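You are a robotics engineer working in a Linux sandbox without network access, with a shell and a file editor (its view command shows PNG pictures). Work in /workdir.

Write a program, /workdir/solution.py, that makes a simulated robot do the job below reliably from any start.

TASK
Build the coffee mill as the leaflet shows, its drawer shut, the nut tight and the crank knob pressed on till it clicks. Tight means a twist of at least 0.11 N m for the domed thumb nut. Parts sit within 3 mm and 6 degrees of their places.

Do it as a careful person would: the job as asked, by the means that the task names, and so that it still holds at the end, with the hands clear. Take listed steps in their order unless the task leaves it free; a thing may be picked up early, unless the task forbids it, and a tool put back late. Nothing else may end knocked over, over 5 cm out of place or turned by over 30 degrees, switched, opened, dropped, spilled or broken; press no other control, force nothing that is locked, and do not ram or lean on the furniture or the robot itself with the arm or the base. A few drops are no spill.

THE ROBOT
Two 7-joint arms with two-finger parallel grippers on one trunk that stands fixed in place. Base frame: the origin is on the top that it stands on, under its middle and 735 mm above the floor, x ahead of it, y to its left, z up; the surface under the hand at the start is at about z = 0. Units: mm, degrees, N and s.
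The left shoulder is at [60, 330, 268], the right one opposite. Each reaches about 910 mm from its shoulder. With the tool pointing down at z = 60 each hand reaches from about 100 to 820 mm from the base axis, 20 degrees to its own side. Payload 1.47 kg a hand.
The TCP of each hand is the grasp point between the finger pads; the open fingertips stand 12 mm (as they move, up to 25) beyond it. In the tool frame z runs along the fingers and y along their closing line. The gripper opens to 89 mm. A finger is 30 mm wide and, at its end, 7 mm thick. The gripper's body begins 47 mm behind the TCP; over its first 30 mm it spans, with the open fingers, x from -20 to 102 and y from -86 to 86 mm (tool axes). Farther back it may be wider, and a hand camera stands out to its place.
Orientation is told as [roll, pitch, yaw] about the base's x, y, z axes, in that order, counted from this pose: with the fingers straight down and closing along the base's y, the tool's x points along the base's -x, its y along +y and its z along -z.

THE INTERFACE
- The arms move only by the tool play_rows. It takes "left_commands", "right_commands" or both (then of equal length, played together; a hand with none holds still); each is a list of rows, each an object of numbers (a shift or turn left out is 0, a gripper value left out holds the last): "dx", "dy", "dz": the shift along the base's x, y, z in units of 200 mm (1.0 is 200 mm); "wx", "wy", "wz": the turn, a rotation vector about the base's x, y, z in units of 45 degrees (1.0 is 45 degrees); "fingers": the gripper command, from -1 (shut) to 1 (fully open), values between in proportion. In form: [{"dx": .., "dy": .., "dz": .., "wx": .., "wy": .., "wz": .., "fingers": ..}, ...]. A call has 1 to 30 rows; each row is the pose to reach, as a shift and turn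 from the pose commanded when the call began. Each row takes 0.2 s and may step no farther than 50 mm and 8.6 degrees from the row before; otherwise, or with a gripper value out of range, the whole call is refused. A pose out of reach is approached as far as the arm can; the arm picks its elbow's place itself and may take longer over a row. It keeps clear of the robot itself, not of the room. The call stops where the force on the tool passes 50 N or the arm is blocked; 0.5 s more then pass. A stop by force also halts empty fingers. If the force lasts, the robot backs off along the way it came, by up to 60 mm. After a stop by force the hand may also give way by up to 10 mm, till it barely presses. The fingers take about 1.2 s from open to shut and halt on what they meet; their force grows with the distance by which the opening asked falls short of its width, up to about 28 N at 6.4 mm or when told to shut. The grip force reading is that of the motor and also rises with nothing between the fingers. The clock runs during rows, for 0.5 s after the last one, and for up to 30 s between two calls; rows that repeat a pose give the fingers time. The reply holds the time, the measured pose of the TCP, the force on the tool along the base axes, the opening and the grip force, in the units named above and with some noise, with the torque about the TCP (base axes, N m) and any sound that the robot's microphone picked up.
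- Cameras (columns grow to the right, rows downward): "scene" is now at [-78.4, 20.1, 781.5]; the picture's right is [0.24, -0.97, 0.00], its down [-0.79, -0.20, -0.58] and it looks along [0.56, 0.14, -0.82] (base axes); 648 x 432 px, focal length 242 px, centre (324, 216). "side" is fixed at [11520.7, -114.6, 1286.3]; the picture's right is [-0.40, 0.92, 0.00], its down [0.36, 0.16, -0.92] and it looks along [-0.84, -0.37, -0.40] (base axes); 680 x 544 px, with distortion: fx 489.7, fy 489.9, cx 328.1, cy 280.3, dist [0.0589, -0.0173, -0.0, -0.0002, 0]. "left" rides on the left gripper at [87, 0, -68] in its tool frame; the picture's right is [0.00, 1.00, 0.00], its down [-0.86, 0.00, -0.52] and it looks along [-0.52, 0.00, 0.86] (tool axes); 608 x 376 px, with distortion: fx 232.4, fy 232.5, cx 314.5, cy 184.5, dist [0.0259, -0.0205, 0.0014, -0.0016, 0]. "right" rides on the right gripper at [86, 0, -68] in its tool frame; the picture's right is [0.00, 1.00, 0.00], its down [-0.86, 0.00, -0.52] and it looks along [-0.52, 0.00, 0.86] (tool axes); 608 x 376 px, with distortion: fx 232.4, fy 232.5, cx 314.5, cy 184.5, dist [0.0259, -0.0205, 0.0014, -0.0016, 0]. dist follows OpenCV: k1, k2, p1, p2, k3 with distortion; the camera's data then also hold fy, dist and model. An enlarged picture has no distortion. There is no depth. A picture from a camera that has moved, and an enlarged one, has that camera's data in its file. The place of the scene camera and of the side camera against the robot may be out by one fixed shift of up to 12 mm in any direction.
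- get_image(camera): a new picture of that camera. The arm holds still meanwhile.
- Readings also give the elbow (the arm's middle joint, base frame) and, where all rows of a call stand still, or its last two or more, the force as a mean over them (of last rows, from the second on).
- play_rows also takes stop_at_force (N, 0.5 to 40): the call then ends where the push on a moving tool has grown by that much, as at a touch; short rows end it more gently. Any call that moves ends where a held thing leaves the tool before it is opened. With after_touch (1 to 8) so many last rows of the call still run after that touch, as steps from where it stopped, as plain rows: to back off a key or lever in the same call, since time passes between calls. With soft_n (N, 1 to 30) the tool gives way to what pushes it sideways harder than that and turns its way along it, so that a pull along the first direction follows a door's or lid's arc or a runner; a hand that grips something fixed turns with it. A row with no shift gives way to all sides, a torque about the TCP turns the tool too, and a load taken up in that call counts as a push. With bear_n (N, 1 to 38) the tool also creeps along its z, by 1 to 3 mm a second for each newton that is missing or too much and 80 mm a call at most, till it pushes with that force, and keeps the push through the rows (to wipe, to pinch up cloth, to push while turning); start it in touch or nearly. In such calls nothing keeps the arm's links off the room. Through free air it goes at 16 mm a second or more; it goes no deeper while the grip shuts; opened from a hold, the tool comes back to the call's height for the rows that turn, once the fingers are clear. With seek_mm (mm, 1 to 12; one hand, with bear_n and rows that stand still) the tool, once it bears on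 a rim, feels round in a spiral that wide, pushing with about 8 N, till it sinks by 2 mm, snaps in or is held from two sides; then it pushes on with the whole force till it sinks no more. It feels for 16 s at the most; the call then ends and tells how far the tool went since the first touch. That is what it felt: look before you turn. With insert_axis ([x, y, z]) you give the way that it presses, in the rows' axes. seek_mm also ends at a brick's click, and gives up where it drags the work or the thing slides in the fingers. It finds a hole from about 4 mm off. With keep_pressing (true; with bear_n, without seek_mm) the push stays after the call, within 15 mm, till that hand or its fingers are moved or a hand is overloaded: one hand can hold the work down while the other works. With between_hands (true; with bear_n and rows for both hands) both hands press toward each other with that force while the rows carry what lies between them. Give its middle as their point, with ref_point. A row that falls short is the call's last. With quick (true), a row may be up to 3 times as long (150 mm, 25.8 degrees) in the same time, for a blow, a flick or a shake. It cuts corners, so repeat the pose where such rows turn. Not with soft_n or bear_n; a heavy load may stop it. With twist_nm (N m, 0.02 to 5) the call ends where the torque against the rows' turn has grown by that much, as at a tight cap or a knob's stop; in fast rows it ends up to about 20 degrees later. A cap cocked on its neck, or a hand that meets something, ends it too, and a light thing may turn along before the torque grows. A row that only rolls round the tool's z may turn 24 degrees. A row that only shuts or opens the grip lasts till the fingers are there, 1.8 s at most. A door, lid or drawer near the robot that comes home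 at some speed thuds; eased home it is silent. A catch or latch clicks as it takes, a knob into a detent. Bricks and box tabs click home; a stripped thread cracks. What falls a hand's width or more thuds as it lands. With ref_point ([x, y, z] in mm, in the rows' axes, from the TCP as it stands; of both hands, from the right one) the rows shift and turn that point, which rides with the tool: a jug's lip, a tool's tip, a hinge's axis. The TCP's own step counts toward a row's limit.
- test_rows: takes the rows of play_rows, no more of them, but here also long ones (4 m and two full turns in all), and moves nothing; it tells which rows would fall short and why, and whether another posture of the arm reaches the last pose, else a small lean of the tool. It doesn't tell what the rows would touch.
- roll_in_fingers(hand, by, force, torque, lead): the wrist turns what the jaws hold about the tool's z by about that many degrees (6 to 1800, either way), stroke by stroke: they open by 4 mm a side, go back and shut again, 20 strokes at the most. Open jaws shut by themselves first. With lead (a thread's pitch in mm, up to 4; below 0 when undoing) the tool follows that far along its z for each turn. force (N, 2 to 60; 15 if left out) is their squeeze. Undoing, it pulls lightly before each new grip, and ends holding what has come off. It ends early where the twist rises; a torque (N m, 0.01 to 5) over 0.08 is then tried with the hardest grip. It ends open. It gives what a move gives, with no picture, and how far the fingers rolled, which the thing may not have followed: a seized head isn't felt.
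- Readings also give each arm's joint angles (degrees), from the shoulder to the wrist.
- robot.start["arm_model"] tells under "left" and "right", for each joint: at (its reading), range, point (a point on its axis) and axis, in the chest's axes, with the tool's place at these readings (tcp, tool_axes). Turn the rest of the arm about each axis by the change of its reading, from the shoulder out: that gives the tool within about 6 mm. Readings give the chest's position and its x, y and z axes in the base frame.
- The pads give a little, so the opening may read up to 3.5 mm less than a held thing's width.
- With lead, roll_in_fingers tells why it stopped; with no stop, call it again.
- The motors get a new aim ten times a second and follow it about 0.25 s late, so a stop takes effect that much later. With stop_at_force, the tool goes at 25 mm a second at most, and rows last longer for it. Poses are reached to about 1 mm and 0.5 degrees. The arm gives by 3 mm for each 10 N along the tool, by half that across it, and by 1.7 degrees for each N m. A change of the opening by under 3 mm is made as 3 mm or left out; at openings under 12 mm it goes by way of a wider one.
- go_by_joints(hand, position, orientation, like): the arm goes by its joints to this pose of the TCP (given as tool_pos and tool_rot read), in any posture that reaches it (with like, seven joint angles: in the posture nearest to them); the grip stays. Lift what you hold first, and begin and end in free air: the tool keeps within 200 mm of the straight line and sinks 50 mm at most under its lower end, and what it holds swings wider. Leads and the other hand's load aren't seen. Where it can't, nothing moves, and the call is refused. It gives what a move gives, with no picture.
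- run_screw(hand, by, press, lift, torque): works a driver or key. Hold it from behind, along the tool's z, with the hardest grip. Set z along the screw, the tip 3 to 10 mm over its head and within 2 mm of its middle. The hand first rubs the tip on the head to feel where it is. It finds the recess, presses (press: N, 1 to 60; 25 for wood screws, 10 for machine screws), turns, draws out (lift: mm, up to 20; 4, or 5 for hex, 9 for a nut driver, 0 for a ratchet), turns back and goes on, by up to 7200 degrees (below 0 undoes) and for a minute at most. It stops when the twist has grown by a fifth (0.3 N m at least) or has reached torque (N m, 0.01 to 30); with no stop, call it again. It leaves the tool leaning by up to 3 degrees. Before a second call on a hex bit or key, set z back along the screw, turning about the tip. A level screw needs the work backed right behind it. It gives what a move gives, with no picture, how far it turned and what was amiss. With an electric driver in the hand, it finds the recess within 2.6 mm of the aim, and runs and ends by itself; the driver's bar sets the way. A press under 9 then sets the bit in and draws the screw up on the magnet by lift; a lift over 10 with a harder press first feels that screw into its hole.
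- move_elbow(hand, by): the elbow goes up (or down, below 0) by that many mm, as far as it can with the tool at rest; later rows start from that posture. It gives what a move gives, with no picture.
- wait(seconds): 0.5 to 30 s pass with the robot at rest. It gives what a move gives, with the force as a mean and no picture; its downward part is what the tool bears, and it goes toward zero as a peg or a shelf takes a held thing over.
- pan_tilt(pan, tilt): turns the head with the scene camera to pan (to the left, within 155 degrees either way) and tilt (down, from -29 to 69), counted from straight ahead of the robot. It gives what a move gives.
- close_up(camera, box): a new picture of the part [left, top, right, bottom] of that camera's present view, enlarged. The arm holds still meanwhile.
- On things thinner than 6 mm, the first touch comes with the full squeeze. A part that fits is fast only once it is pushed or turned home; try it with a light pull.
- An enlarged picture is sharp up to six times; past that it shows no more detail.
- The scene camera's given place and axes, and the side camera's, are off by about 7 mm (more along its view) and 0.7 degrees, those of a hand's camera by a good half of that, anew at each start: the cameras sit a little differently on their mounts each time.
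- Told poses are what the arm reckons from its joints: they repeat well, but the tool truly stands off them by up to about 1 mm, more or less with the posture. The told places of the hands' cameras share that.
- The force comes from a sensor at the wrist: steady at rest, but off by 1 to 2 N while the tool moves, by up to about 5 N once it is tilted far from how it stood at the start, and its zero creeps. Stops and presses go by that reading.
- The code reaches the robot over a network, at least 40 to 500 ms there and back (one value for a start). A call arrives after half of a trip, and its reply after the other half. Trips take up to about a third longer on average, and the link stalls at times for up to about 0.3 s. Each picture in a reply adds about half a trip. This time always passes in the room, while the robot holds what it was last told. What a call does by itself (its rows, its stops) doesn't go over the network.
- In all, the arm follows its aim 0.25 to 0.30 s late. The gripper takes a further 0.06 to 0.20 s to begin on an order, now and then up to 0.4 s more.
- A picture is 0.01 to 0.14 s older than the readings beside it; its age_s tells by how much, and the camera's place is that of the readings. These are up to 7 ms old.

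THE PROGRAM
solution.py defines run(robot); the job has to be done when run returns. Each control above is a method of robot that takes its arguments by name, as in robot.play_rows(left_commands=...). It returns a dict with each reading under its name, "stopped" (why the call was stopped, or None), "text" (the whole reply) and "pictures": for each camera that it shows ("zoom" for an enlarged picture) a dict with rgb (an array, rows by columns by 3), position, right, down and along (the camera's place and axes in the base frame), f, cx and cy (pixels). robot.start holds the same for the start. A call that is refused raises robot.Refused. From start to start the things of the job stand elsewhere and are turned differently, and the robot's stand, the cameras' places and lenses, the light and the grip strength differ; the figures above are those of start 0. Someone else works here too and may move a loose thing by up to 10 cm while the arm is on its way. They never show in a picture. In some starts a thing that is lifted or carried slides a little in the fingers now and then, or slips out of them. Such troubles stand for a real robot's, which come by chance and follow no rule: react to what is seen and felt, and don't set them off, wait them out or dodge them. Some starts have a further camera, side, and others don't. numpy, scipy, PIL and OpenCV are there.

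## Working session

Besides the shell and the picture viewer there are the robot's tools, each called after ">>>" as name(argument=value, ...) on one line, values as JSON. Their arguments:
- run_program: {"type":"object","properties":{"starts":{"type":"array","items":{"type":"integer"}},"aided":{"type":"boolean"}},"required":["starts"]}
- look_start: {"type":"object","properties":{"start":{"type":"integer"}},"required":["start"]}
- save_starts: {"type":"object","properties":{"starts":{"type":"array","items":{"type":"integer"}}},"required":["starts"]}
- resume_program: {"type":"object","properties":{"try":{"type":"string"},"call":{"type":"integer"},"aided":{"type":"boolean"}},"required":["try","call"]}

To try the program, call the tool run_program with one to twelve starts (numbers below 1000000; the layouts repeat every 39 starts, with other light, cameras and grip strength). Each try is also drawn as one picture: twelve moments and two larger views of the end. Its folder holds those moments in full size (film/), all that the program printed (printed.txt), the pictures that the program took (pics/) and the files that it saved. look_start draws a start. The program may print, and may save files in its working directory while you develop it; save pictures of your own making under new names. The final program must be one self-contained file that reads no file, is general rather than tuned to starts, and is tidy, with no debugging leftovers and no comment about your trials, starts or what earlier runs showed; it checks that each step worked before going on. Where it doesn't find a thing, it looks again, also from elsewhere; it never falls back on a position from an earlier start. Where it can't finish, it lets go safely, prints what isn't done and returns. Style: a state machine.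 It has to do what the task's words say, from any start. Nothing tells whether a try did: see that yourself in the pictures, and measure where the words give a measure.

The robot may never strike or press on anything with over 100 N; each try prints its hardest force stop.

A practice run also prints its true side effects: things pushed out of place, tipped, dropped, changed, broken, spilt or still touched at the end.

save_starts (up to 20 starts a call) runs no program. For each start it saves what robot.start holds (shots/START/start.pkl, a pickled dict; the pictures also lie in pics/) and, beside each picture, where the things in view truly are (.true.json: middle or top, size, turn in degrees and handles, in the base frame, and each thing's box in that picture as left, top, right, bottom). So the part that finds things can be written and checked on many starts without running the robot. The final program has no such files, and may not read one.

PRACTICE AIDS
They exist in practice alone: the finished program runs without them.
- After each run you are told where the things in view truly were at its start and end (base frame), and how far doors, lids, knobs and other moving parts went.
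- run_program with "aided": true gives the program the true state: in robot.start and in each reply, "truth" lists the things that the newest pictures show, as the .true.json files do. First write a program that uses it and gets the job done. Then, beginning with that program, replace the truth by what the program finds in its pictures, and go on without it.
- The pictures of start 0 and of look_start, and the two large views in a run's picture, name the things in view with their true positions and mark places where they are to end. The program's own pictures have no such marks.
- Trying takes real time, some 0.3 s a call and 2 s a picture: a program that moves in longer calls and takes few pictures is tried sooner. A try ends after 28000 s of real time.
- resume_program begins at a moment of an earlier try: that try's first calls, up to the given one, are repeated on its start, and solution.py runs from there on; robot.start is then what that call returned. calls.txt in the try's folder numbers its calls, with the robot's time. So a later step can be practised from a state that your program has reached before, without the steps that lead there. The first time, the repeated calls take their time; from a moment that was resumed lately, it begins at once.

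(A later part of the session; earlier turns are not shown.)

```bash
cd /workdir && wc -l src/*.py && cat src/i_job.py
```

```text
   114 src/a_base.py
   173 src/b_arm.py
   137 src/c_shapes.py
   158 src/d_kit.py
   166 src/e_plan.py
   292 src/f_vision.py
   184 src/g_grasp.py
   215 src/h_look.py
   554 src/i_job.py
  1993 total


# ---------------------------------------------------------------- the job

class State(Enum):
    FIND_BOARD = auto()
    FIND_CASE = auto()
    SURVEY = auto()
    CHOOSE = auto()
    LOCATE = auto()
    PLAN = auto()
    PICK = auto()
    SET_ASIDE = auto()
    ALIGN = auto()
    INSERT = auto()
    CHECK = auto()
    SHUT = auto()
    TIGHTEN = auto()
    CLICK = auto()
    AIM = auto()
    RECOVER = auto()
    FINISH = auto()


STEPS = {'put in the drawer': 'drawer', 'shut the drawer': State.SHUT, 'set in the spindle': 'spindle',
         'put on the cone burr': 'cone', 'put on the ring burr': 'ring burr', 'put on the hopper': 'hopper',
         'put on the lid': 'lid', 'put on the setting ring': 'setting ring', 'put on the crank': 'crank',
         'put on the nut': 'nut', 'tighten the nut': State.TIGHTEN, 'put on the knob': 'knob',
         'click the knob home': State.CLICK, 'turn the crank as the leaflet shows': State.AIM,
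         'see that the drawer is still shut': State.SHUT}
MOST_ATTEMPTS = 10
STATIONS = [(x, -120, 0) for x in (-255, 0, 255)]
FAR_STATIONS = [(-330, 60, 0), (330, 60, 0), (-130, -300, 0), (130, -300, 0), (-400, -260, 0), (400, -260, 0)]
PECKS = [(0, 0), (1, 0), (-1, 0), (0, 0.9), (0, -0.9), (2, 0), (-2, 0), (1.2, 1.1), (-1.2, -1.1), (1.2, -1.1), (-1.2, 1.1), (3.2, 0), (-3.2, 0),
         (0, 1.9), (0, -1.9), (2.5, 1.2), (2.5, -1.2)]
TWIST = 0.17
THREAD_DEPTH = 6.0
CLICKED_HEIGHT = 43.7
SPINDLE_PLAY = 0.8


class Job:
    """The state machine. Each state has a method of its name, which returns the next state."""

    def __init__(self, robot):
        self.robot, self.bench = robot, Bench(table=np.eye(4))
        self.hands = [Hand(robot, side, self.bench) for side in ('left', 'right')]
        self.hand, self.helper = self.hands
        self.eye = self.planner = self.task = self.part = self.trouble = None
        self.todo, self.tries, self.is_surveyed = list(STEPS), Counter(), False
        self.built, self.last_seen, self.exits = {}, {}, {}

    def run(self, state=State.FIND_BOARD):
        while state:
            try:
                state = getattr(self, state.name.lower())()
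            except Trouble as trouble:
                self.trouble = trouble
                print(f'{state.name}: {trouble}')
                state = None if state is State.FINISH else self.again(State.RECOVER)
        print('Not done: ' + '; '.join(self.todo) if self.todo else 'The coffee mill is built.')

    @property
    def attempts(self):
        """How often the present step has been begun anew."""
        return self.tries[self.todo[0]]

    def again(self, state):
        """Counts one more attempt at the present step; gives the state, or FINISH after too many."""
        self.tries[self.todo[0]] += 1
        return state if self.attempts <= MOST_ATTEMPTS else State.FINISH

    # ------------------------------------------------------------ what is known

    def place_case(self, pose):
        self.bench.update({name: pose @ on_case for name, on_case in self.built.items()}, case=pose)

    def fix(self, name, pose):
        """Notes a part as built in."""
        self.bench[name], self.built[name] = pose, inverse(self.bench['case']) @ pose

    def forget(self, name):
        if name in self.bench:
            self.last_seen[name] = middle_of(name, self.bench.pop(name))
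        self.built.pop(name, None)

    def home(self, name):
        """Where the part belongs. The crank goes on pointing at the robot, where the other hand can hold it."""
        pose = self.bench['case'] @ PARTS[name].seat.pose
        if name == 'crank':
            return placed(spun(180 * Z), pose[:3, 3])
        return self.bench['crank'] @ inverse(PARTS['crank'].seat.pose) @ PARTS[name].seat.pose if name == 'knob' else pose

    def least_agreement(self):
        """What a measurement of the part has to reach to be trusted; the more attempts have failed, the less."""
        return max(PARTS[self.part].clarity - 0.1 * (self.attempts // 3), 0.45)

    def see_case(self):
        """Measures the case from where the hand is, if it shows from there."""
        if self.eye.sees_case():
            pose, agreement = self.eye.case(8, 4)
            if agreement < 0.5:
                raise CaseMoved('the case is not where it was')
            self.place_case(pose)

    def see_spindle(self):
        pose, agreement = self.eye.spindle(self.home('spindle'), 6.5)
        if agreement < 0.4:
            raise Trouble('the spindle is not seen in the case')
        self.fix('spindle', pose)

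    def level_crank(self):
        return placed(spun(heading(self.bench['crank'][:3, 0]) * Z), self.home('crank')[:3, 3])

    def see_crank(self):
        """Measures the crank on the spindle, and moves what rides on it along."""
        for turn in (9, 180):
            pose, agreement = self.eye.crank(self.level_crank(), turn, 'tighten the nut' in self.todo)
            if agreement > 0.5:
                self.turn_crank(pose)
                return
        raise Trouble('the crank is not seen on the spindle')

    def turn_crank(self, pose):
        change = pose @ inverse(self.bench['crank'])
        for name in self.built.keys() & {'crank', 'nut', 'knob'}:
            self.fix(name, change @ self.bench[name])

    def view_mill(self, point, distance, direction):
        """Looks at this point of the case's frame, along this direction of it."""
        case = self.bench['case']
        self.hand.face(carry(case, point), distance, case[:3, :3] @ direction)
        self.see_case()

    def view_crank(self):
        self.view_mill(SPINDLE_TIP + 70 * Z, 240, (0.3 * np.sin(self.attempts), 0.2, -1))
        self.see_crank()

    def see_seated(self, name, sunk=0.0):
        """Looks at a part on the mill, from up to three sides. Gives how far it stands out of its home, or None."""
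        seat = PARTS[name].seat
        middle = carry(inverse(self.bench['case']), middle_of(name, self.home(name)))
        for x, y in ((0, 1), (0.8, 0.6), (-0.8, 0.6)):
            self.view_mill(middle + 50 * seat.is_level * seat.back, 230, (x, y, -1.2 if seat.is_level else -0.55))
            home = shifted(self.home(name), -sunk * Z)
            pose, agreement = self.eye.seated(name, home)
            if agreement > 0.62:
                self.fix(name, pose)
                return carry(inverse(home), pose[:3, 3]) @ seat.back
        return None

    # ------------------------------------------------------------ moves in tight places

    def reach_in(self, hand, pose, gap, slack=2.0):
        """Goes from the stand-off to the pose, with the fingers open and ready to stop at a touch."""
        self.exits[hand] = pose @ frame(-STAND_OFF * Z)
        hand.move(self.exits[hand], gap=gap)
        if hand.feel(pose, 5, 5) and norm(hand.pose[:3, 3] - pose[:3, 3]) > slack:
            raise Trouble('the fingers met something on their way in')

    def let_go(self, hand, gap):
        hand.load = None
        hand.grip(gap)
        self.exits[hand] = hand.goal @ frame(-STAND_OFF * Z)
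        self.back_out(hand)

    def back_out(self, hand):
        if hand in self.exits:
            hand.move(self.exits.pop(hand), step=25)

    def from_above(self, point, gap, names, turn=0.0):
        """The best upright tool pose with the fingertips at this point, that can also roll on by `turn`."""
        poses = np.array([placed(pointing_down(yaw), point + finger_reach(gap) * Z) for yaw in range(0, 360, 10)])
        joints, _ = self.hand.chain.upright(poses)
        return self.hand.choose(poses, gap + 14, names, np.abs(joints[:, 6] - turn / 2) / 10)

    # ------------------------------------------------------------ states that look

    def find_board(self):
        for hand in self.hands:
            hand.park()
        for pan, tilt in ((0, 53), (20, 48), (-20, 48), (0, 62), (0, 40)):
            self.robot.pan_tilt(pan=pan, tilt=tilt)
            data = self.robot.get_image(camera='scene')['pictures']['scene']
            pose = np.vstack([np.column_stack([data[key] for key in ('right', 'down', 'along', 'position')]), (0, 0, 0, 1)])
            board, match = find_board(Picture(data, pose))
            if match > 0.3:
                self.bench.update({name: board @ on_board for name, on_board in ON_BOARD.items()})
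                self.hand, self.helper = self.hands[::1 if self.bench['case'][1, 3] > 0 else -1]
                self.eye, self.planner = Eye(self.hand), Planner(self.hand, self.built)
                return State.FIND_CASE
        raise Trouble('the board is not in view')

    def find_case(self):
        for direction in ((0, 0.3, -1), (0.5, 0.3, -1), (-0.5, 0.3, -1)):
            case = self.bench['case']
            self.hand.face(carry(case, CASE_HEIGHT * Z), 330, case[:3, :3] @ direction)
            if not self.eye.is_calibrated and not self.eye.calibrate():
                continue
            for reach, turn in ((30, 6), (120, 44)):
                pose, agreement = self.eye.case(reach, turn)
                if agreement > 0.55:
                    self.place_case(pose)
                    return State.CHOOSE if self.is_surveyed else State.SURVEY
        raise CaseMoved('the case was not found')

    def survey(self):
        """Finds the loose parts. The board is set by the case while that stands in its place."""
        board = self.bench['case'] @ inverse(ON_BOARD['case'])
        if norm((board - self.bench['board'])[:3, 3]) < 30 and norm(turn_between(board, self.bench['board'])) < 5:
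            self.bench.update({name: board @ on_board for name, on_board in ON_BOARD.items()})
        self.last_seen = self.eye.survey([self.eye.overview(point) for point in carry(self.bench['board'], STATIONS)])
        self.is_surveyed = True
        return State.CHOOSE

    def locate(self):
        """Looks for one part, in any attitude: first where it was last seen, then everywhere."""
        name = self.part
        self.forget(name)
        near = self.last_seen.pop(name, self.bench['case'][:3, 3]) * (1, 1, 0)
        points = [point for group in (STATIONS, FAR_STATIONS)
                  for point in sorted(carry(self.bench['board'], group), key=lambda point: norm(point - near))]
        best, most = None, 0.55
        for point, may_lean in [(near, False), (near, True)] + [(point, self.attempts > 2) for point in points]:
            with suppress(Trouble):
                pose, agreement = self.eye.find(name, point, may_lean)
                if agreement > most:
                    best, most = pose, agreement
            if most > (PARTS[name].clarity + 0.74) / 2:
                break
        if best is None:
            self.tries[self.todo[0]] += 2
            raise Trouble(f'the {name} was not found')
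        self.bench[name] = best
        return State.PLAN

    # ------------------------------------------------------------ states that move a part

    def choose(self):
        if not self.todo:
            return State.FINISH
        step = STEPS[self.todo[0]]
        return step if isinstance(step, State) else State.PLAN

    def step_done(self):
        print('Done:', self.todo.pop(0))
        return State.CHOOSE

    def plan(self):
        """Takes the next part to the mill if it can; else it first moves that part, or one that is in the way."""
        name = STEPS[self.todo[0]]
        for self.part in (name, *self.last_seen):
            if self.part not in self.bench:
                return State.LOCATE
        self.task, tried = self.planner.to_mill(name, self.home(name)) or self.planner.aside(name), {name}
        while self.task and set(self.task.blockers) - tried:
            blocker = next(other for other in self.task.blockers if other not in tried)
            tried.add(blocker)
            self.task = self.planner.aside(blocker) or self.task
        if not self.task:
            self.forget(name)
            raise Trouble(f'no grasp was found for the {name}')
        self.part = self.task.name
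        return State.PICK

    def pick(self):
        hand, task, name = self.hand, self.task, self.part
        planned = self.bench[name] @ task.grasp
        hand.grip(task.opening)
        hand.travel(planned @ frame(-STAND_OFF * Z))
        pose, agreement = self.eye.loose(name, self.bench[name], 8)
        if agreement < self.least_agreement():
            self.forget(name)
            raise Trouble(f'the {name} is not as it was seen')
        if PARTS[name].is_round:
            pose = pose @ spun(turn_between(pose, self.bench[name]) @ pose[:3, 2] * Z)
        self.bench[name], grasp = pose, pose @ task.grasp
        if norm(grasp[:3, 3] - planned[:3, 3]) > 10 or norm(turn_between(planned, grasp)) > 8:
            raise Trouble(f'the {name} lies otherwise than it seemed')
        self.forget(name)
        self.planner.failed.append(grasp)
        self.reach_in(hand, grasp, task.opening)
        hand.settle(grasp, 1.0)
        hand.grip(0)
        if not max(0.45 * task.width, task.width - (5 if task.is_final else 15)) < hand.gap < task.width + 3:
            raise Trouble(f'the fingers closed to {hand.gap} mm on the {name}')
        self.planner.failed.pop()
        hand.load, hand.load_pose, hand.load_gap = name, inverse(grasp) @ pose, hand.gap
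        self.exits[hand] = hand.lifted(grasp)
        if hand.feel(self.exits[hand], 5, 5):
            hand.feel(grasp, 5)
            self.let_go(hand, task.opening)
            raise Trouble(f'the {name} is caught on something')
        del self.exits[hand]
        return State.ALIGN if task.is_final else State.SET_ASIDE

    def see_load(self):
        pose, agreement = self.eye.load()
        if agreement < self.least_agreement() - 0.1:
            raise Trouble(f'the {self.part} is not seen well in the fingers')
        self.hand.load_pose = pose

    def set_aside(self, height=45):
        hand, place = self.hand, self.task.place
        tool = shifted(place @ inverse(hand.load_pose), height * Z)
        hand.travel(tool)
        self.exits[hand] = tool
        hand.feel(shifted(tool, -(height + 6) * Z), 3, 2.5)
        self.bench[hand.load] = place
        self.let_go(hand, self.task.opening)
        return State.LOCATE

    def tool_for(self, height):
        """The tool pose that has the held part this far before its home, in line with its guide."""
        name, seat, home = self.part, PARTS[self.part].seat, self.home(self.part)
        pose = placed(self.task.place, home[:3, 3]) if PARTS[name].is_round else home
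        if seat.guide == 'spindle':
            off_axis = (carry(self.bench['spindle'], SPINDLE_TIP - 5 * Z) - home[:3, 3]) * (1, 1, 0)
            share = np.interp(height, (self.task.lift + 8, seat.entry - 18), (0, 1)) if seat.centred else 1
            pose = shifted(pose, share * off_axis)
        if seat.guide == 'crank':
            pose = shifted(pose, (carry(self.bench['crank'], PIN_TIP) - home[:3, 3]) * (1, 1, 0))
        if name == 'crank':
            pose = pose @ spun(wrapped(heading(self.bench['spindle'][:3, 0]), 90) * Z)
        return shifted(pose, height * self.way_out()) @ inverse(self.hand.load_pose)

    def way_out(self):
        return self.bench['case'][:3, :3] @ PARTS[self.part].seat.back

    def align(self):
        """Measures the held part and its guide from where the camera sees both, and brings the part before the guide."""
        hand, seat = self.hand, PARTS[self.part].seat
        hover = self.tool_for(seat.arrive)
        eye = (hover @ self.eye.mount)[:3, 3]
        forward = unit((hover[:3, 3] - eye) * (1, 1, 0))
        shifts = grid(np.arange(-160, 121, 20), np.arange(-120, 121, 40), (0, 30, 70, 120)) @ [forward, np.cross(forward, Z), Z]
        poses = np.array([shifted(hover, shift) for shift in shifts])
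        slant = from_vertical(eye + shifts - carry(self.bench[seat.guide], LANDMARKS[seat.guide]).mean(0))
        costs = 150 * (1 - self.eye.share_in_view(poses, seat.guide)) + 0.5 * slant + 0.1 * norm(shifts)
        costs += hand.toll(*hand.chain.upright(poses))
        hand.travel(*poses[np.argsort(costs)[:4]])
        self.see_load()
        self.see_case()
        if seat.guide == 'spindle':
            self.see_spindle()
        if seat.guide == 'crank':
            self.see_crank()
        hand.travel(self.tool_for(seat.arrive))
        return State.INSERT

    def insert(self):
        """Feels the part into its home; where it catches, it draws back a little and tries to the side."""
        hand, seat, lift, out = self.hand, PARTS[self.part].seat, self.task.lift, self.way_out()
        self.exits[hand] = self.tool_for(seat.arrive)
        across = hand.goal[:3, 1] - (hand.goal[:3, 1] @ out) * out
        sides = np.array([np.cross(unit(across), out), unit(across)])
        sides[0] *= np.sign(sides[0, 2]) if seat.is_level else 1
        if hand.feel(self.tool_for(seat.entry + 5), 5, 5):
            raise Trouble(f'the {self.part} met something above its place')
        centre, caught_at, pecks = np.zeros(3), seat.entry + 2, list(PECKS)
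        while pecks:
            offset = centre + pecks.pop(0) @ sides
            start, end = caught_at + 3, lift if lift else -4
            way = [shifted(self.tool_for(height), offset) for height in np.linspace(start, end, int((start - end) / 2) + 1)]
            hand.settle(way[0], 0.6 if start < seat.entry else 1.4)
            touched = hand.play(way[1:], stop_at_force=4)
            height = (hand.pose[:3, 3] - self.tool_for(0)[:3, 3]) @ out
            if not touched or height < min(lift + 2 if lift else seat.past, caught_at - 1.5):
                break
            hand.move(shifted(hand.goal, 3 * out))
            if height < caught_at - 4:
                centre, pecks = offset, PECKS[1:]
            caught_at = height
        else:
            raise Trouble(f'the {self.part} caught {caught_at:.0f} mm before its place')
        home = shifted(hand.goal @ hand.load_pose, -height * out)
        if self.part == 'crank':
            turn = wrapped(180 - heading(home[:3, 0])) * Z
            hand.move(*(turned_about(hand.goal, home[:3, 3], share * turn) for share in np.linspace(0, 1, 9)[1:]))
            home = turned_about(home, home[:3, 3], turn)
        self.fix(self.part, shifted(home, height * out) if seat.is_level else home)
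        self.let_go(hand, self.task.opening)
        return State.CHECK

    def check(self):
        """Sees whether the part sits in its place; if not, it is a loose part again."""
        name, seat = self.part, PARTS[self.part].seat
        allowed = seat.let_go[1] + 8 if seat.is_level else 12 if name == 'knob' else 3.5
        stands_out = self.see_seated(name)
        if stands_out is None:
            self.forget(name)
            raise Trouble(f'the {name} is not seen on the mill')
        if stands_out > allowed:
            del self.built[name]
            raise Trouble(f'the {name} has not gone home')
        return self.step_done()

    # ------------------------------------------------------------ states that fasten

    def shut(self):
        """Pushes the drawer by its knob with the closed fingers, till a picture shows it home."""
        hand, stands_out = self.hand, self.see_seated('drawer')
        if stands_out is None:
            raise Trouble('the drawer is not seen in the case')
        if stands_out < 1.8:
            return self.step_done()
        home = self.home('drawer')
        out = -home[:3, 1]
        end = placed(pointing_down(heading(out) + 180), carry(home, DRAWER_KNOB) + 15 * out + (finger_reach(0) - 12) * Z)
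        start = shifted(end, (stands_out + 10) * out)
        hand.grip(0)
        hand.travel(start @ frame(-STAND_OFF * Z))
        self.reach_in(hand, start, 0)
        hand.move(shifted(end, min(stands_out, 12) * out), step=4, stop_at_force=4) or hand.feel(shifted(end, -3 * out), 3, 1.5)
        self.fix('drawer', home)
        hand.move(shifted(hand.goal, 12 * out))
        self.let_go(hand, 40)
        return self.again(State.SHUT)

    def over_nut(self, turn=0.0):
        """Brings the open fingers round the nut."""
        rest = self.bench.keys() - {'nut'}
        pose = self.from_above(self.bench['nut'][:3, 3] + 4 * Z, 22, rest, turn)
        self.hand.grip(40)
        self.hand.travel(pose @ frame(-STAND_OFF * Z))
        return pose

    def tighten(self):
        """One hand holds the crank's end as a loose fork, the other rolls the nut down."""
        hand, helper = self.hand, self.helper
        self.view_crank()
        hand.park()
        crank = self.bench['crank']
        end = carry(crank, (CRANK_ARM + 2, 0, 0))
        forks = np.array([placed(pointing_down(heading(crank[:3, 0]) + 180 + yaw, tilt), end) @ frame(-8 * Z)
                          for yaw in range(-30, 31, 10) for tilt in (52, 62, 72)])
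        fork = helper.choose(forks, 50, None, norm(turn_between(forks[10], forks)) / 6)
        helper.grip(50)
        helper.travel(fork @ frame(-STAND_OFF * Z))
        self.reach_in(helper, fork, 50)
        helper.grip(23)
        self.bench['other hand'] = helper.pose
        self.reach_in(hand, self.over_nut(), 40)
        for _ in range(6):
            hand.roll(1800, force=15, torque=TWIST, lead=1)
            if 'rose to the torque' in hand.text:
                break
        else:
            raise Trouble('the nut does not get tight')
        self.fix('crank', self.level_crank())
        self.fix('nut', shifted(self.home('nut'), -THREAD_DEPTH * Z))
        self.release_crank()
        stands_out = self.see_seated('nut', THREAD_DEPTH)
        if stands_out is None or stands_out > THREAD_DEPTH / 2:
            raise Trouble('the nut is not seen down on the crank')
        return self.step_done()

    def release_crank(self):
        self.hand.grip(40)
        self.back_out(self.hand)
        self.hand.park()
        self.bench.pop('other hand', None)
        self.let_go(self.helper, 50)
        self.helper.park()

    def click(self):
        """Squeezes the knob and the crank's end together, so that the loose case takes no force."""
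        hand = self.hand
        self.view_crank()
        middle = carry(self.bench['crank'], PIN_TIP) * (1, 1, 0) + (self.home('crank')[2, 3] + CLICKED_HEIGHT / 2) * Z
        poses = np.array([placed(pointing_down(yaw, 90) @ spun(side * Z), middle) @ frame(-8 * Z)
                          for yaw in range(0, 360, 10) for side in (-90, 90)])
        pose = hand.choose(poses, 80)
        hand.grip(80)
        hand.travel(pose @ frame(-STAND_OFF * Z))
        self.reach_in(hand, pose, 80)
        hand.grip(50)
        hand.grip(0)
        clicked = 'snap' in hand.text or 'click' in hand.text or abs(hand.gap - CLICKED_HEIGHT) < 0.5
        is_missing = hand.gap < CLICKED_HEIGHT - 5
        self.let_go(hand, 80)
        if is_missing:
            self.forget('knob')
            self.todo.insert(0, 'put on the knob')
            raise Trouble('the knob is not on its pin')
        if not clicked:
            raise Trouble('the knob did not click')
        return self.step_done()

    def aim(self):
        """Takes the tight nut, turns the crank till it points along the case's x, and sets the spindle upright."""
        hand = self.hand
        self.view_crank()
        case, crank = self.bench['case'], self.bench['crank']
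        turn = wrapped(heading(case[:3, 0]) - heading(crank[:3, 0]) + 90) - 90
        lean = (crank - case)[:3, 3] * (1, 1, 0)
        if max(abs(turn), norm(lean)) < 1.1 + 0.3 * self.attempts:
            return self.step_done()
        nut = self.over_nut(turn)
        self.reach_in(hand, nut, 40)
        hand.grip(0)
        hand.move(*(turned_about(nut, nut[:3, 3], share * turn * Z) for share in (1 / 3, 2 / 3, 1)))
        hand.settle(shifted(hand.goal, -lean - SPINDLE_PLAY * case[:3, 0]), 0.6)
        self.turn_crank(shifted(turned_about(crank, nut[:3, 3], turn * Z), -lean))
        self.let_go(hand, 40)
        return self.again(State.AIM)

    # ------------------------------------------------------------ states that clear up

    def free_hands(self):
        if self.helper in self.exits:
            self.release_crank()
        if self.hand in self.exits and not self.hand.load:
            self.hand.grip(min(self.hand.gap + 10, FULL_GAP))
        self.back_out(self.hand)

    def recover(self):
        """Gets the hands free, and goes on from what is known."""
        hand = self.hand
        if 'case' not in self.bench:
            return State.FIND_BOARD
        if isinstance(self.trouble, Slipped):
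            self.last_seen[hand.load], hand.load = hand.pose[:3, 3], None
            hand.grip(self.task.opening)
            self.back_out(hand)
            near_home = norm((self.last_seen[self.part] - self.home(self.part)[:3, 3])[:2]) < 50
            return State.CHECK if self.task.is_final and near_home else State.LOCATE
        self.free_hands()
        if hand.load:
            self.task.setbacks += 1
            if self.task.is_final and self.task.setbacks < 3 and not isinstance(self.trouble, (CaseMoved, Twisted)):
                return State.ALIGN
            self.put_down()
        return State.FIND_CASE if isinstance(self.trouble, CaseMoved) else State.CHOOSE

    def put_down(self):
        """Sets the held part on a free spot, with the hand tilted as it was when it took it."""
        hand, task = self.hand, self.task
        turn, spots = placed(task.origin @ task.grasp @ hand.load_pose, (0, 0, 0)), self.planner.free_spots(hand.load)
        places = np.array([resting(SHAPES[hand.load], spin @ turn, spots[task.setbacks % len(spots)], BOARD_HEIGHT) for spin in SPINS])
        task.place = hand.choose(places @ inverse(hand.load_pose), task.opening, self.bench.keys() - set(GROUND)) @ hand.load_pose
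        self.set_aside(100)
        self.forget(task.name)

    def finish(self):
        """Puts down what is still held and takes the hands away."""
        self.free_hands()
        if self.hand.load:
            self.put_down()
        self.hand.park()


def run(robot):
    Job(robot).run()
```

```bash
cd /workdir && cat src/g_grasp.py
```

```text
# ---------------------------------------------------------------- grasps

FINE_SPINS = np.array(over(Z, *np.arange(0, 360, 7.5)))
SPINS = FINE_SPINS[::2]
BLOCKED = 100.0


@dataclass
class Grasps:
    """Tool poses in a part's frame, each with the part's width there, the opening on the way in, and a cost."""
    poses: np.ndarray
    widths: np.ndarray
    openings: np.ndarray
    costs: np.ndarray

    def __getitem__(self, chosen):
        return Grasps(self.poses[chosen], self.widths[chosen], self.openings[chosen], self.costs[chosen])


def slanted_holds(shape):
    """Holds for a small round part that lies on its side, at a slant to its axis or along it."""
    for roll in (-70, -20, 20, 70, 90):
        across = spun(roll * X)[:3, 1]
        extent = (shape.corners - shape.middle) @ across
        yield Hold(shape.middle + across * (extent.max() + extent.min()) / 2, np.ptp(extent), 7, roll=roll, cost=20, is_firm=False)


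@cache
def grasps(name, firmly):
    """All the ways to take the part in which the hand touches it with the pads only."""
    part, found = PARTS[name], []
    holds = part.holds + (list(slanted_holds(part.shape)) if name in ('cone', 'ring burr', 'knob') else [])
    for held in holds:
        for tilt, offset, shallower, spare in itertools.product(range(-180, 180, 10), held.offsets, held.shortfalls, (20, 10)):
            if held.depth - shallower >= 2 and held.tilts[0] <= abs(tilt) <= held.tilts[1] and (held.is_firm or not firmly):
                pose = held.pose @ spun(tilt * Y) @ frame((offset, 0, held.depth - shallower - finger_reach(held.width)))
                cost = held.cost + (offset / 5) ** 2 + 1.5 * shallower + 0.4 * (20 - spare)
                found.append((pose, held.width, min(held.width + spare, FULL_GAP - 1), cost))
    found, alone = Grasps(*map(np.array, zip(*found))), Bench({name: np.eye(4)})
    for error in ((2, 0, 0), (-2, 0, 0), (2.5, 0, -4), (-2.5, 0, -4)):
        found = found[alone.room(*hand_balls(found.poses @ frame(error), found.widths + 5)) > -0.5]
    for back in (0, 15, 30):
        found = found[alone.room(*hand_balls(found.poses @ frame(-back * Z), found.openings)) > 1]
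    return found


@dataclass
class Plan:
    """Take `name` at `origin` with the tool at `grasp` in its frame, and let it go at `place`: on the mill, or aside."""
    name: str
    origin: np.ndarray
    grasp: np.ndarray
    width: float
    opening: float
    place: np.ndarray
    lift: float
    blockers: list
    is_final: bool
    setbacks: int = 0


class Planner:
    """Finds a grasp that suits both where a part lies and where it is to go. It shuns the tool poses in `failed`."""

    def __init__(self, hand, built):
        self.hand, self.bench, self.built = hand, hand.bench, built
        self.failed = []

    def loose(self, name):
        return [other for other in PARTS if other in self.bench and other != name and other not in self.built]

    def access_room(self, tools, held, names):
        """The hand's clearance as it comes in open and shuts, or opens and leaves."""
        stages = [(tools, held.widths)] + [(tools @ frame(-back * Z), held.openings) for back in (0, 15, 35, STAND_OFF)]
        return np.min([self.hand.hand_room(poses, gaps, names) for poses, gaps in stages], 0)

    def access_cost(self, name, tools, held):
        slant = from_vertical(tools[:, :3, :3] @ (CAMERA_IN_TOOL[:3, 3] - 20 * Z))
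        cost = held.costs + (from_vertical(-tools[:, :3, 2]) / 22) ** 2 + (np.maximum(slant - 45, 0) / 8) ** 2
        for tool in self.failed:
            closing, slope = (np.degrees(np.arccos(np.abs(tools[:, :3, axis] @ tool[:3, axis]).clip(0, 1))) for axis in (1, 2))
            cost += 30 * (norm(tools[:, :3, 3] - tool[:3, 3]) + closing + 0.4 * slope < 25)
        fixed = self.bench.keys() - {name, *GROUND, *self.loose(name)}
        checks = [lambda i: np.where(self.hand.hand_room(tools[i], held.widths[i], GROUND) > 1, 0, np.inf),
                  lambda i: np.where(self.hand.hand_room(tools[i], held.openings[i], GROUND) > 1, 0, np.inf),
                  lambda i: tightness(self.access_room(tools[i], held[i], fixed), 1.0, np.inf),
                  lambda i: self.hand.strain(tools[i]),
                  lambda i: self.hand.strain(tools[i] @ frame(-STAND_OFF * Z)) / 2,
                  lambda i: tightness(self.access_room(tools[i], held[i], self.loose(name)), 2.0, BLOCKED)]
        for check in checks:
            alive = np.isfinite(cost)
            if alive.any():
                cost[alive] += check(alive)
        return cost

    def picks(self, name, firmly):
        """The grasps that the arm can make where the part lies, each at its best turn round the part's axis, and that turn."""
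        found, pose = grasps(name, firmly), self.bench[name]
        spins = FINE_SPINS if PARTS[name].is_round else SPINS[:1]
        tools = pose @ spins @ found.poses[:, None]
        steep = (tools[..., 2, 2] < -0.45) & (np.abs(tools[..., 2, 1]) < (0.25 if PARTS[name].is_round else 0.6))
        cost = np.full(steep.shape, np.inf)
        cost[steep] = self.access_cost(name, tools[steep], found[np.nonzero(steep)[0]])
        alive = np.isfinite(cost)
        if alive.any():
            eyes = (tools[alive] @ frame(-STAND_OFF * Z) @ CAMERA_IN_TOOL)[:, :3, 3]
            sight = self.bench.sight(eyes, carry(pose, SHAPES[name].middle), self.bench.keys() - {name, *GROUND})
            cost[alive] += 2 * np.maximum(10 - sight, 0)
        best = [i for i in np.argsort(cost.min(1)) if alive[i].any()][:150]
        return Grasps(found.poses, found.widths, found.openings, cost.min(1))[best], spins[cost.argmin(1)][best]

    def plan(self, name, places, lifts, costs, is_final):
        """The cheapest plan that ends at one of the places, or None."""
        found, spins = self.picks(name, is_final)
        best, least = None, np.inf
        for first in range(0, len(spins), 10):
            if found.costs[first] < least:
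                some, where = grid(np.arange(first, min(first + 10, len(spins))), np.arange(len(places))).T
                total = self.access_cost(name, places[where] @ found.poses[some], found[some]) + costs[where]
                if total.min() < least:
                    best, least = (some[total.argmin()], where[total.argmin()]), total.min()
        if best is None:
            return None
        held, spin, place = found[[best[0]]], spins[best[0]], places[best[1]]
        tools = np.array([self.bench[name] @ spin, place]) @ held.poses[0]
        blockers = [other for other in self.loose(name)
                    if self.access_room(tools, held, [other]).min() < 2 or self.lies_on(other, name)]
        return Plan(name, self.bench[name], spin @ held.poses[0], held.widths[0], held.openings[0], place @ inverse(spin), lifts[best[1]],
                    blockers, is_final)

    def cut_off(self):
        """The loose parts that the arm could hardly reach past the finished mill."""
        self.bench['finished mill'] = self.bench['case']
        far = [name for name in self.loose('spindle') if norm((middle_of(name, self.bench[name]) - self.hand.chain.shoulder)[:2]) > 740]
        names = [name for name in far if not (self.picks(name, False)[0].costs % BLOCKED < 60).any()]
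        del self.bench['finished mill']
        return names

    def lies_on(self, upper, name):
        skin = carry(self.bench[name], SHAPES[name].skin)
        return self.bench.room(skin + 6 * Z, 0.0, [upper]) < min(self.bench.room(skin, 0.0, [upper]), 0) - 1.5

    def drawer_lane(self):
        seat = PARTS['drawer'].seat
        return carry(self.bench['case'] @ seat.pose, grid(np.linspace(-24, 24, 5), np.arange(-seat.arrive - 30, -10, 12), [10]))

    def to_mill(self, name, home):
        """The plan to bring the part to its home, or to as near as it may be let go."""
        seat, spins = PARTS[name].seat, SPINS if PARTS[name].is_round else SPINS[:1]
        lifts = np.arange(seat.let_go[0], seat.let_go[1] + 1, 7)
        places = np.array([home @ frame(lift * seat.back) @ spin for spin in spins for lift in lifts])
        lifts = np.tile(lifts, len(spins))
        plan = self.plan(name, places, lifts, seat.lift_cost * (lifts - lifts[0]), True)
        if plan and name == 'drawer':
            plan.blockers += [other for other in self.loose(name) if self.bench.room(self.drawer_lane(), 20.0, [other]) < 0]
        if plan and name == 'spindle':
            plan.blockers += self.cut_off()
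        return plan

    def free_spots(self, name):
        """Spots on the board with room all round the part, within easy reach and near to where it is."""
        shape = SHAPES[name]
        spots = carry(self.bench['board'], grid(np.arange(-320, 321, 20), np.arange(-220, 21, 20), [10]))
        room = np.min([SHAPES[other].distance(carry(inverse(self.bench[other]), spots))
                       for other in self.bench.keys() - set(GROUND)], 0) - norm(shape.half[:2])
        if 'drawer' not in self.built:
            room = np.minimum(room, norm(spots[:, None] - self.drawer_lane()).min(1) - norm(shape.half[:2]) - 15)
        cost = 4 * np.maximum(45 - room, 0) + np.abs(norm((spots - self.hand.chain.shoulder)[:, :2]) - 470) / 2
        cost += norm(spots - self.bench.get(name, self.hand.pose)[:3, 3]) / 3
        return spots[np.argsort(cost)[:2]]

    def places_aside(self, name):
        """Free poses on the board, and what they cost: the usual attitude least."""
        part = PARTS[name]
        places = [resting(part.shape, spin @ attitude, spot, BOARD_HEIGHT)
                  for spot in self.free_spots(name) for attitude in part.attitudes for spin in SPINS[::2]]
        return np.array(places), np.array([0.5 * norm(turn_between(part.attitudes[0], attitude))
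                                           for _ in range(2) for attitude in part.attitudes for _ in SPINS[::2]])

    def aside(self, name):
        places, costs = self.places_aside(name)
        return self.plan(name, places, np.zeros(len(places)), costs, False)
```

```bash
cd /workdir && cat src/a_base.py src/b_arm.py
```

```text
"""Builds the coffee mill of the leaflet with one arm, its hand camera and the head camera."""
import itertools
from collections import Counter
from contextlib import suppress
from dataclasses import dataclass
from enum import Enum, auto
from functools import cache, cached_property

import cv2
import numpy as np
from scipy import ndimage, sparse
from scipy.spatial.transform import Rotation

# ---------------------------------------------------------------- poses (4 x 4, mm and degrees)

X, Y, Z = np.eye(3)
TOOL_DOWN = np.diag([-1.0, 1.0, -1.0, 1.0])


class Trouble(Exception):
    """A step did not work; the state machine looks again and decides what to do."""


class Slipped(Trouble):
    """The held part has left the fingers."""


class Twisted(Trouble):
    """The held part has taken another attitude in the fingers."""


class Refused(Trouble):
    """The robot would not make a move."""


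class CaseMoved(Trouble):
    """The case is not where it was."""


def frame(at=(0, 0, 0), turn=(0, 0, 0)):
    pose = np.eye(4)
    pose[:3, :3] = Rotation.from_rotvec(np.array(turn, float), degrees=True).as_matrix()
    pose[:3, 3] = at
    return pose


def spun(turn):
    return frame(turn=turn)


def over(axis, *angles):
    return [spun(angle * axis) for angle in angles]


def turned_about(pose, point, turn):
    return frame(point, turn) @ frame(-np.array(point)) @ pose


def placed(pose, at):
    pose = pose.copy()
    pose[:3, 3] = at
    return pose


def shifted(pose, by):
    return placed(pose, pose[:3, 3] + by)


def inverse(pose):
    return np.linalg.inv(pose)


def carry(pose, points):
    return np.asarray(points, float) @ np.swapaxes(pose[..., :3, :3], -1, -2) + (
        pose[:3, 3] if pose.ndim == 2 else pose[:, None, :3, 3])


def turn_between(start, end):
    return Rotation.from_matrix(end[..., :3, :3] @ np.swapaxes(start[..., :3, :3], -1, -2)).as_rotvec(degrees=True)


def blend(start, end, share):
    turned = spun(share * turn_between(start, end)) @ start
    return placed(turned, start[:3, 3] + share * (end[:3, 3] - start[:3, 3]))


def norm(vectors):
    return np.linalg.norm(vectors, axis=-1)


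def unit(vectors):
    return vectors / (norm(vectors)[..., None] + 1e-12)


def heading(vector):
    return np.degrees(np.arctan2(vector[..., 1], vector[..., 0]))


def wrapped(angle, period=360):
    return (angle + period / 2) % period - period / 2


def from_vertical(direction):
    return np.degrees(np.arccos(np.clip(unit(direction)[..., 2], -1, 1)))


def pointing_down(yaw, tilt=0.0, roll=0.0):
    """Tool axes. A positive tilt lowers the hand camera, a roll lowers one finger."""
    return spun(yaw * Z) @ spun(-tilt * Y) @ spun(roll * X) @ TOOL_DOWN


def line(start, end, step=45.0, turn_step=8.0):
    count = int(max(norm(end[:3, 3] - start[:3, 3]) / step, norm(turn_between(start, end)) / turn_step)) + 1
    return [blend(start, end, (i + 1) / count) for i in range(count)]


# ---------------------------------------------------------------- the arm

FULL_GAP = 89.0
CAMERA_IN_TOOL = np.array([[0, -0.8565, -0.5162, 86.7], [1, 0, 0, 0], [0, -0.5162, 0.8565, -68], [0, 0, 0, 1]])


def finger_reach(gap):
    """How far the fingertips stand beyond the TCP at this opening."""
    return np.sqrt(55 ** 2 - (gap / 2 - 9) ** 2) - 30.04


class Chain:
    """Kinematics of one arm, for many postures at once."""

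    def __init__(self, model, chest):
        self.zero = np.array(model['at'])
        self.limits = np.array(model['range']).T
        self.points = np.array(model['point']) + chest
        self.axes = unit(np.array(model['axis']))
        self.tool = frame(np.array(model['tcp']) + chest, Rotation.from_matrix(
            np.array(model['tool_axes']).T).as_rotvec(degrees=True))
        self.shoulder = self.points[0]

    def forward(self, joints):
        """Tool poses, and a point on and the direction of each joint's axis."""
        moved = np.tile(np.eye(4), (len(joints), 1, 1))
        points, axes = [], []
        for point, axis, angle in zip(self.points, self.axes, np.radians(joints - self.zero).T):
            points.append(moved[:, :3, :3] @ point + moved[:, :3, 3])
            axes.append(moved[:, :3, :3] @ axis)
            cross = np.cross(np.eye(3), axis)
            link = np.tile(np.eye(4), (len(joints), 1, 1))
            link[:, :3, :3] += np.sin(angle)[:, None, None] * cross + (1 - np.cos(angle))[:, None, None] * (cross @ cross)
            link[:, :3, 3] = point - link[:, :3, :3] @ point
            moved = moved @ link
        return moved @ self.tool, np.stack(points, 1), np.stack(axes, 1)

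    def solve(self, targets, joints, rounds=30):
        """Joint angles near the given ones, with the elbow's swing kept, and whether they reach the targets."""
        joints = np.array(joints, float)
        for _ in range(rounds):
            tools, points, axes = self.forward(joints)
            miss = np.hstack([targets[:, :3, 3] - tools[:, :3, 3], 3.5 * turn_between(tools, targets)])
            if np.abs(miss).max() < 0.05:
                break
            rates = np.concatenate([np.cross(axes, tools[:, None, :3, 3] - points), 200 * axes], 2)
            rates[:, 2] = 0
            pull = np.linalg.solve(np.swapaxes(rates, 1, 2) @ rates + 30 * np.eye(6), miss[..., None])
            change = np.degrees(rates @ pull)[..., 0]
            joints += change * np.minimum(1, 25 / (np.abs(change).max(1, keepdims=True) + 1e-9))
            joints[:, :6] = np.clip(joints[:, :6], *self.limits[:, :6])
        return joints, np.abs(miss).max(1) < 0.5

    def upright(self, targets):
        """The postures with the elbow up and the wrist unflipped."""
        joints = np.tile([0.0, 10, 0, 100, 0, 70, 0], (len(targets), 1))
        wrist = targets[:, :3, 3] - 247 * targets[:, :3, 2] - self.shoulder
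        joints[:, 0] = heading(wrist) * self.axes[0, 2]
        tools, _, axes = self.forward(joints)
        joints[:, 6] = (turn_between(tools, targets) * axes[:, 6]).sum(1)
        joints, reached = self.solve(targets, joints)
        joints[:, 6] = wrapped(joints[:, 6])
        return joints, reached

    def slack(self, joints):
        """Degrees left to the nearest joint limit or to a stretched elbow or wrist."""
        to_limit = np.minimum(joints - self.limits[0], self.limits[1] - joints).min(1)
        return np.minimum(to_limit, np.minimum(joints[:, 3] - 22, joints[:, 5] - 10))


class Arm:
    """One arm, moved by absolute poses. `goal` follows the pose that was last commanded. `load` names the part that it
    holds, at `load_pose` in the tool frame and with the opening `load_gap`."""

    def __init__(self, robot, side):
        self.robot, self.side = robot, side
        self.load = self.load_pose = self.load_gap = None
        self.chain = Chain(robot.start['arm_model'][side], np.array(robot.start['chest position']))
        self.read(robot.start)
        self.goal = self.pose

    def read(self, reply):
        angles = Rotation.from_euler('xyz', reply[self.side + '_tool_rot'], degrees=True)
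        self.pose = frame(reply[self.side + '_tool_pos'], angles.as_rotvec(degrees=True)) @ TOOL_DOWN
        self.joints = np.array(reply[self.side + '_joint angles'])
        self.force = np.array(reply[self.side + '_force'])
        self.moment = np.array(reply[self.side + '_moment'])
        self.gap = reply[self.side + '_finger_gap']
        self.text = reply['text']

    def call(self, control, **arguments):
        try:
            reply = getattr(self.robot, control)(**arguments)
        except self.robot.Refused as refusal:
            raise Refused(f'{control} was refused: {refusal}')
        self.read(reply)
        stopped = reply['stopped'] or ''
        if self.load and self.gap < self.load_gap - 5:
            self.read(self.robot.wait(seconds=2))
        if self.load and ('left the tool' in stopped or self.gap < min(self.load_gap / 2, 2.5)):
            self.goal = self.pose
            raise Slipped(f'the {self.load} slipped out of the fingers')
        if self.load and abs(self.gap - self.load_gap) > 5:
            self.goal, self.load_gap = self.pose, self.gap
            raise Twisted(f'the {self.load} twisted in the fingers')
        return stopped

    def give_up_goal(self, reason):
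        self.goal = self.pose
        raise Trouble(reason)

    def play(self, poses, gap=None, **options):
        """Runs through the poses; tells whether a touch or a twist ended that early."""
        for first in range(0, len(poses), 30):
            batch, rows = poses[first:first + 30], []
            for pose in batch:
                values = np.r_[(pose[:3, 3] - self.goal[:3, 3]) / 200, turn_between(self.goal, pose) / 45]
                rows.append(dict(zip(('dx', 'dy', 'dz', 'wx', 'wy', 'wz'), values.tolist())))
                if gap is not None:
                    rows[-1]['fingers'] = float(np.clip(2 * gap / FULL_GAP - 1, -1, 1))
            stopped = self.call('play_rows', **{self.side + '_commands': rows}, **options)
            if 'as much as was asked' in stopped:
                way = [pose for ends in zip([self.goal] + batch, batch) for pose in line(*ends, 0.2, 0.2)]
                self.goal = min(way, key=self.distance_to)
                return True
            if 'left the tool' in stopped:
                self.goal = self.pose
                return self.move(poses[-1], gap=gap, **options)
            if stopped:
                self.give_up_goal(stopped)
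            self.goal = batch[-1]
            if 'out of reach' in self.text and self.distance_to(self.goal) > 3:
                self.give_up_goal('a pose was out of reach')
        return False

    def distance_to(self, pose):
        return norm(pose[:3, 3] - self.pose[:3, 3]) + norm(turn_between(self.pose, pose))

    def move(self, *targets, step=45.0, **options):
        return self.play([pose for ends in zip((self.goal,) + targets, targets) for pose in line(*ends, step)], **options)

    def feel(self, target, force, step=4.0):
        """Goes toward the target; tells whether something was touched on the way."""
        return self.move(target, step=step, stop_at_force=force)

    def settle(self, target, swing=1.6):
        """Arrives with a fading shake, which frees the joints from their friction."""
        way = target[:3, 3] - self.chain.shoulder
        across = unit(np.cross(Z, way))
        shake = swing * (across + np.cross(across, Z) + 0.6 * Z)
        poses = [shifted(target, share * shake) for share in (1, -0.8, 0.55, -0.3, 0)]
        self.play(line(self.goal, poses[0]) + poses[1:])

    def grip(self, gap):
        self.play([self.goal], gap)

    def rest(self):
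        self.call('wait', seconds=0.5)

    def roll(self, by, **options):
        """Turns what lies between the fingers, stroke by stroke."""
        self.call('roll_in_fingers', hand=self.side, by=by, **options)
        self.goal = self.pose

    def swing(self, target, joints):
        angles = Rotation.from_matrix((spun(0.01 * (X + Y)) @ target @ TOOL_DOWN)[:3, :3]).as_euler('xyz', degrees=True)
        stopped = self.call('go_by_joints', hand=self.side, position=target[:3, 3].tolist(),
                            orientation=angles.tolist(), like=joints.tolist())
        if stopped or self.distance_to(target) > 5:
            self.give_up_goal(stopped or 'a pose was out of reach')
        self.goal = target
```

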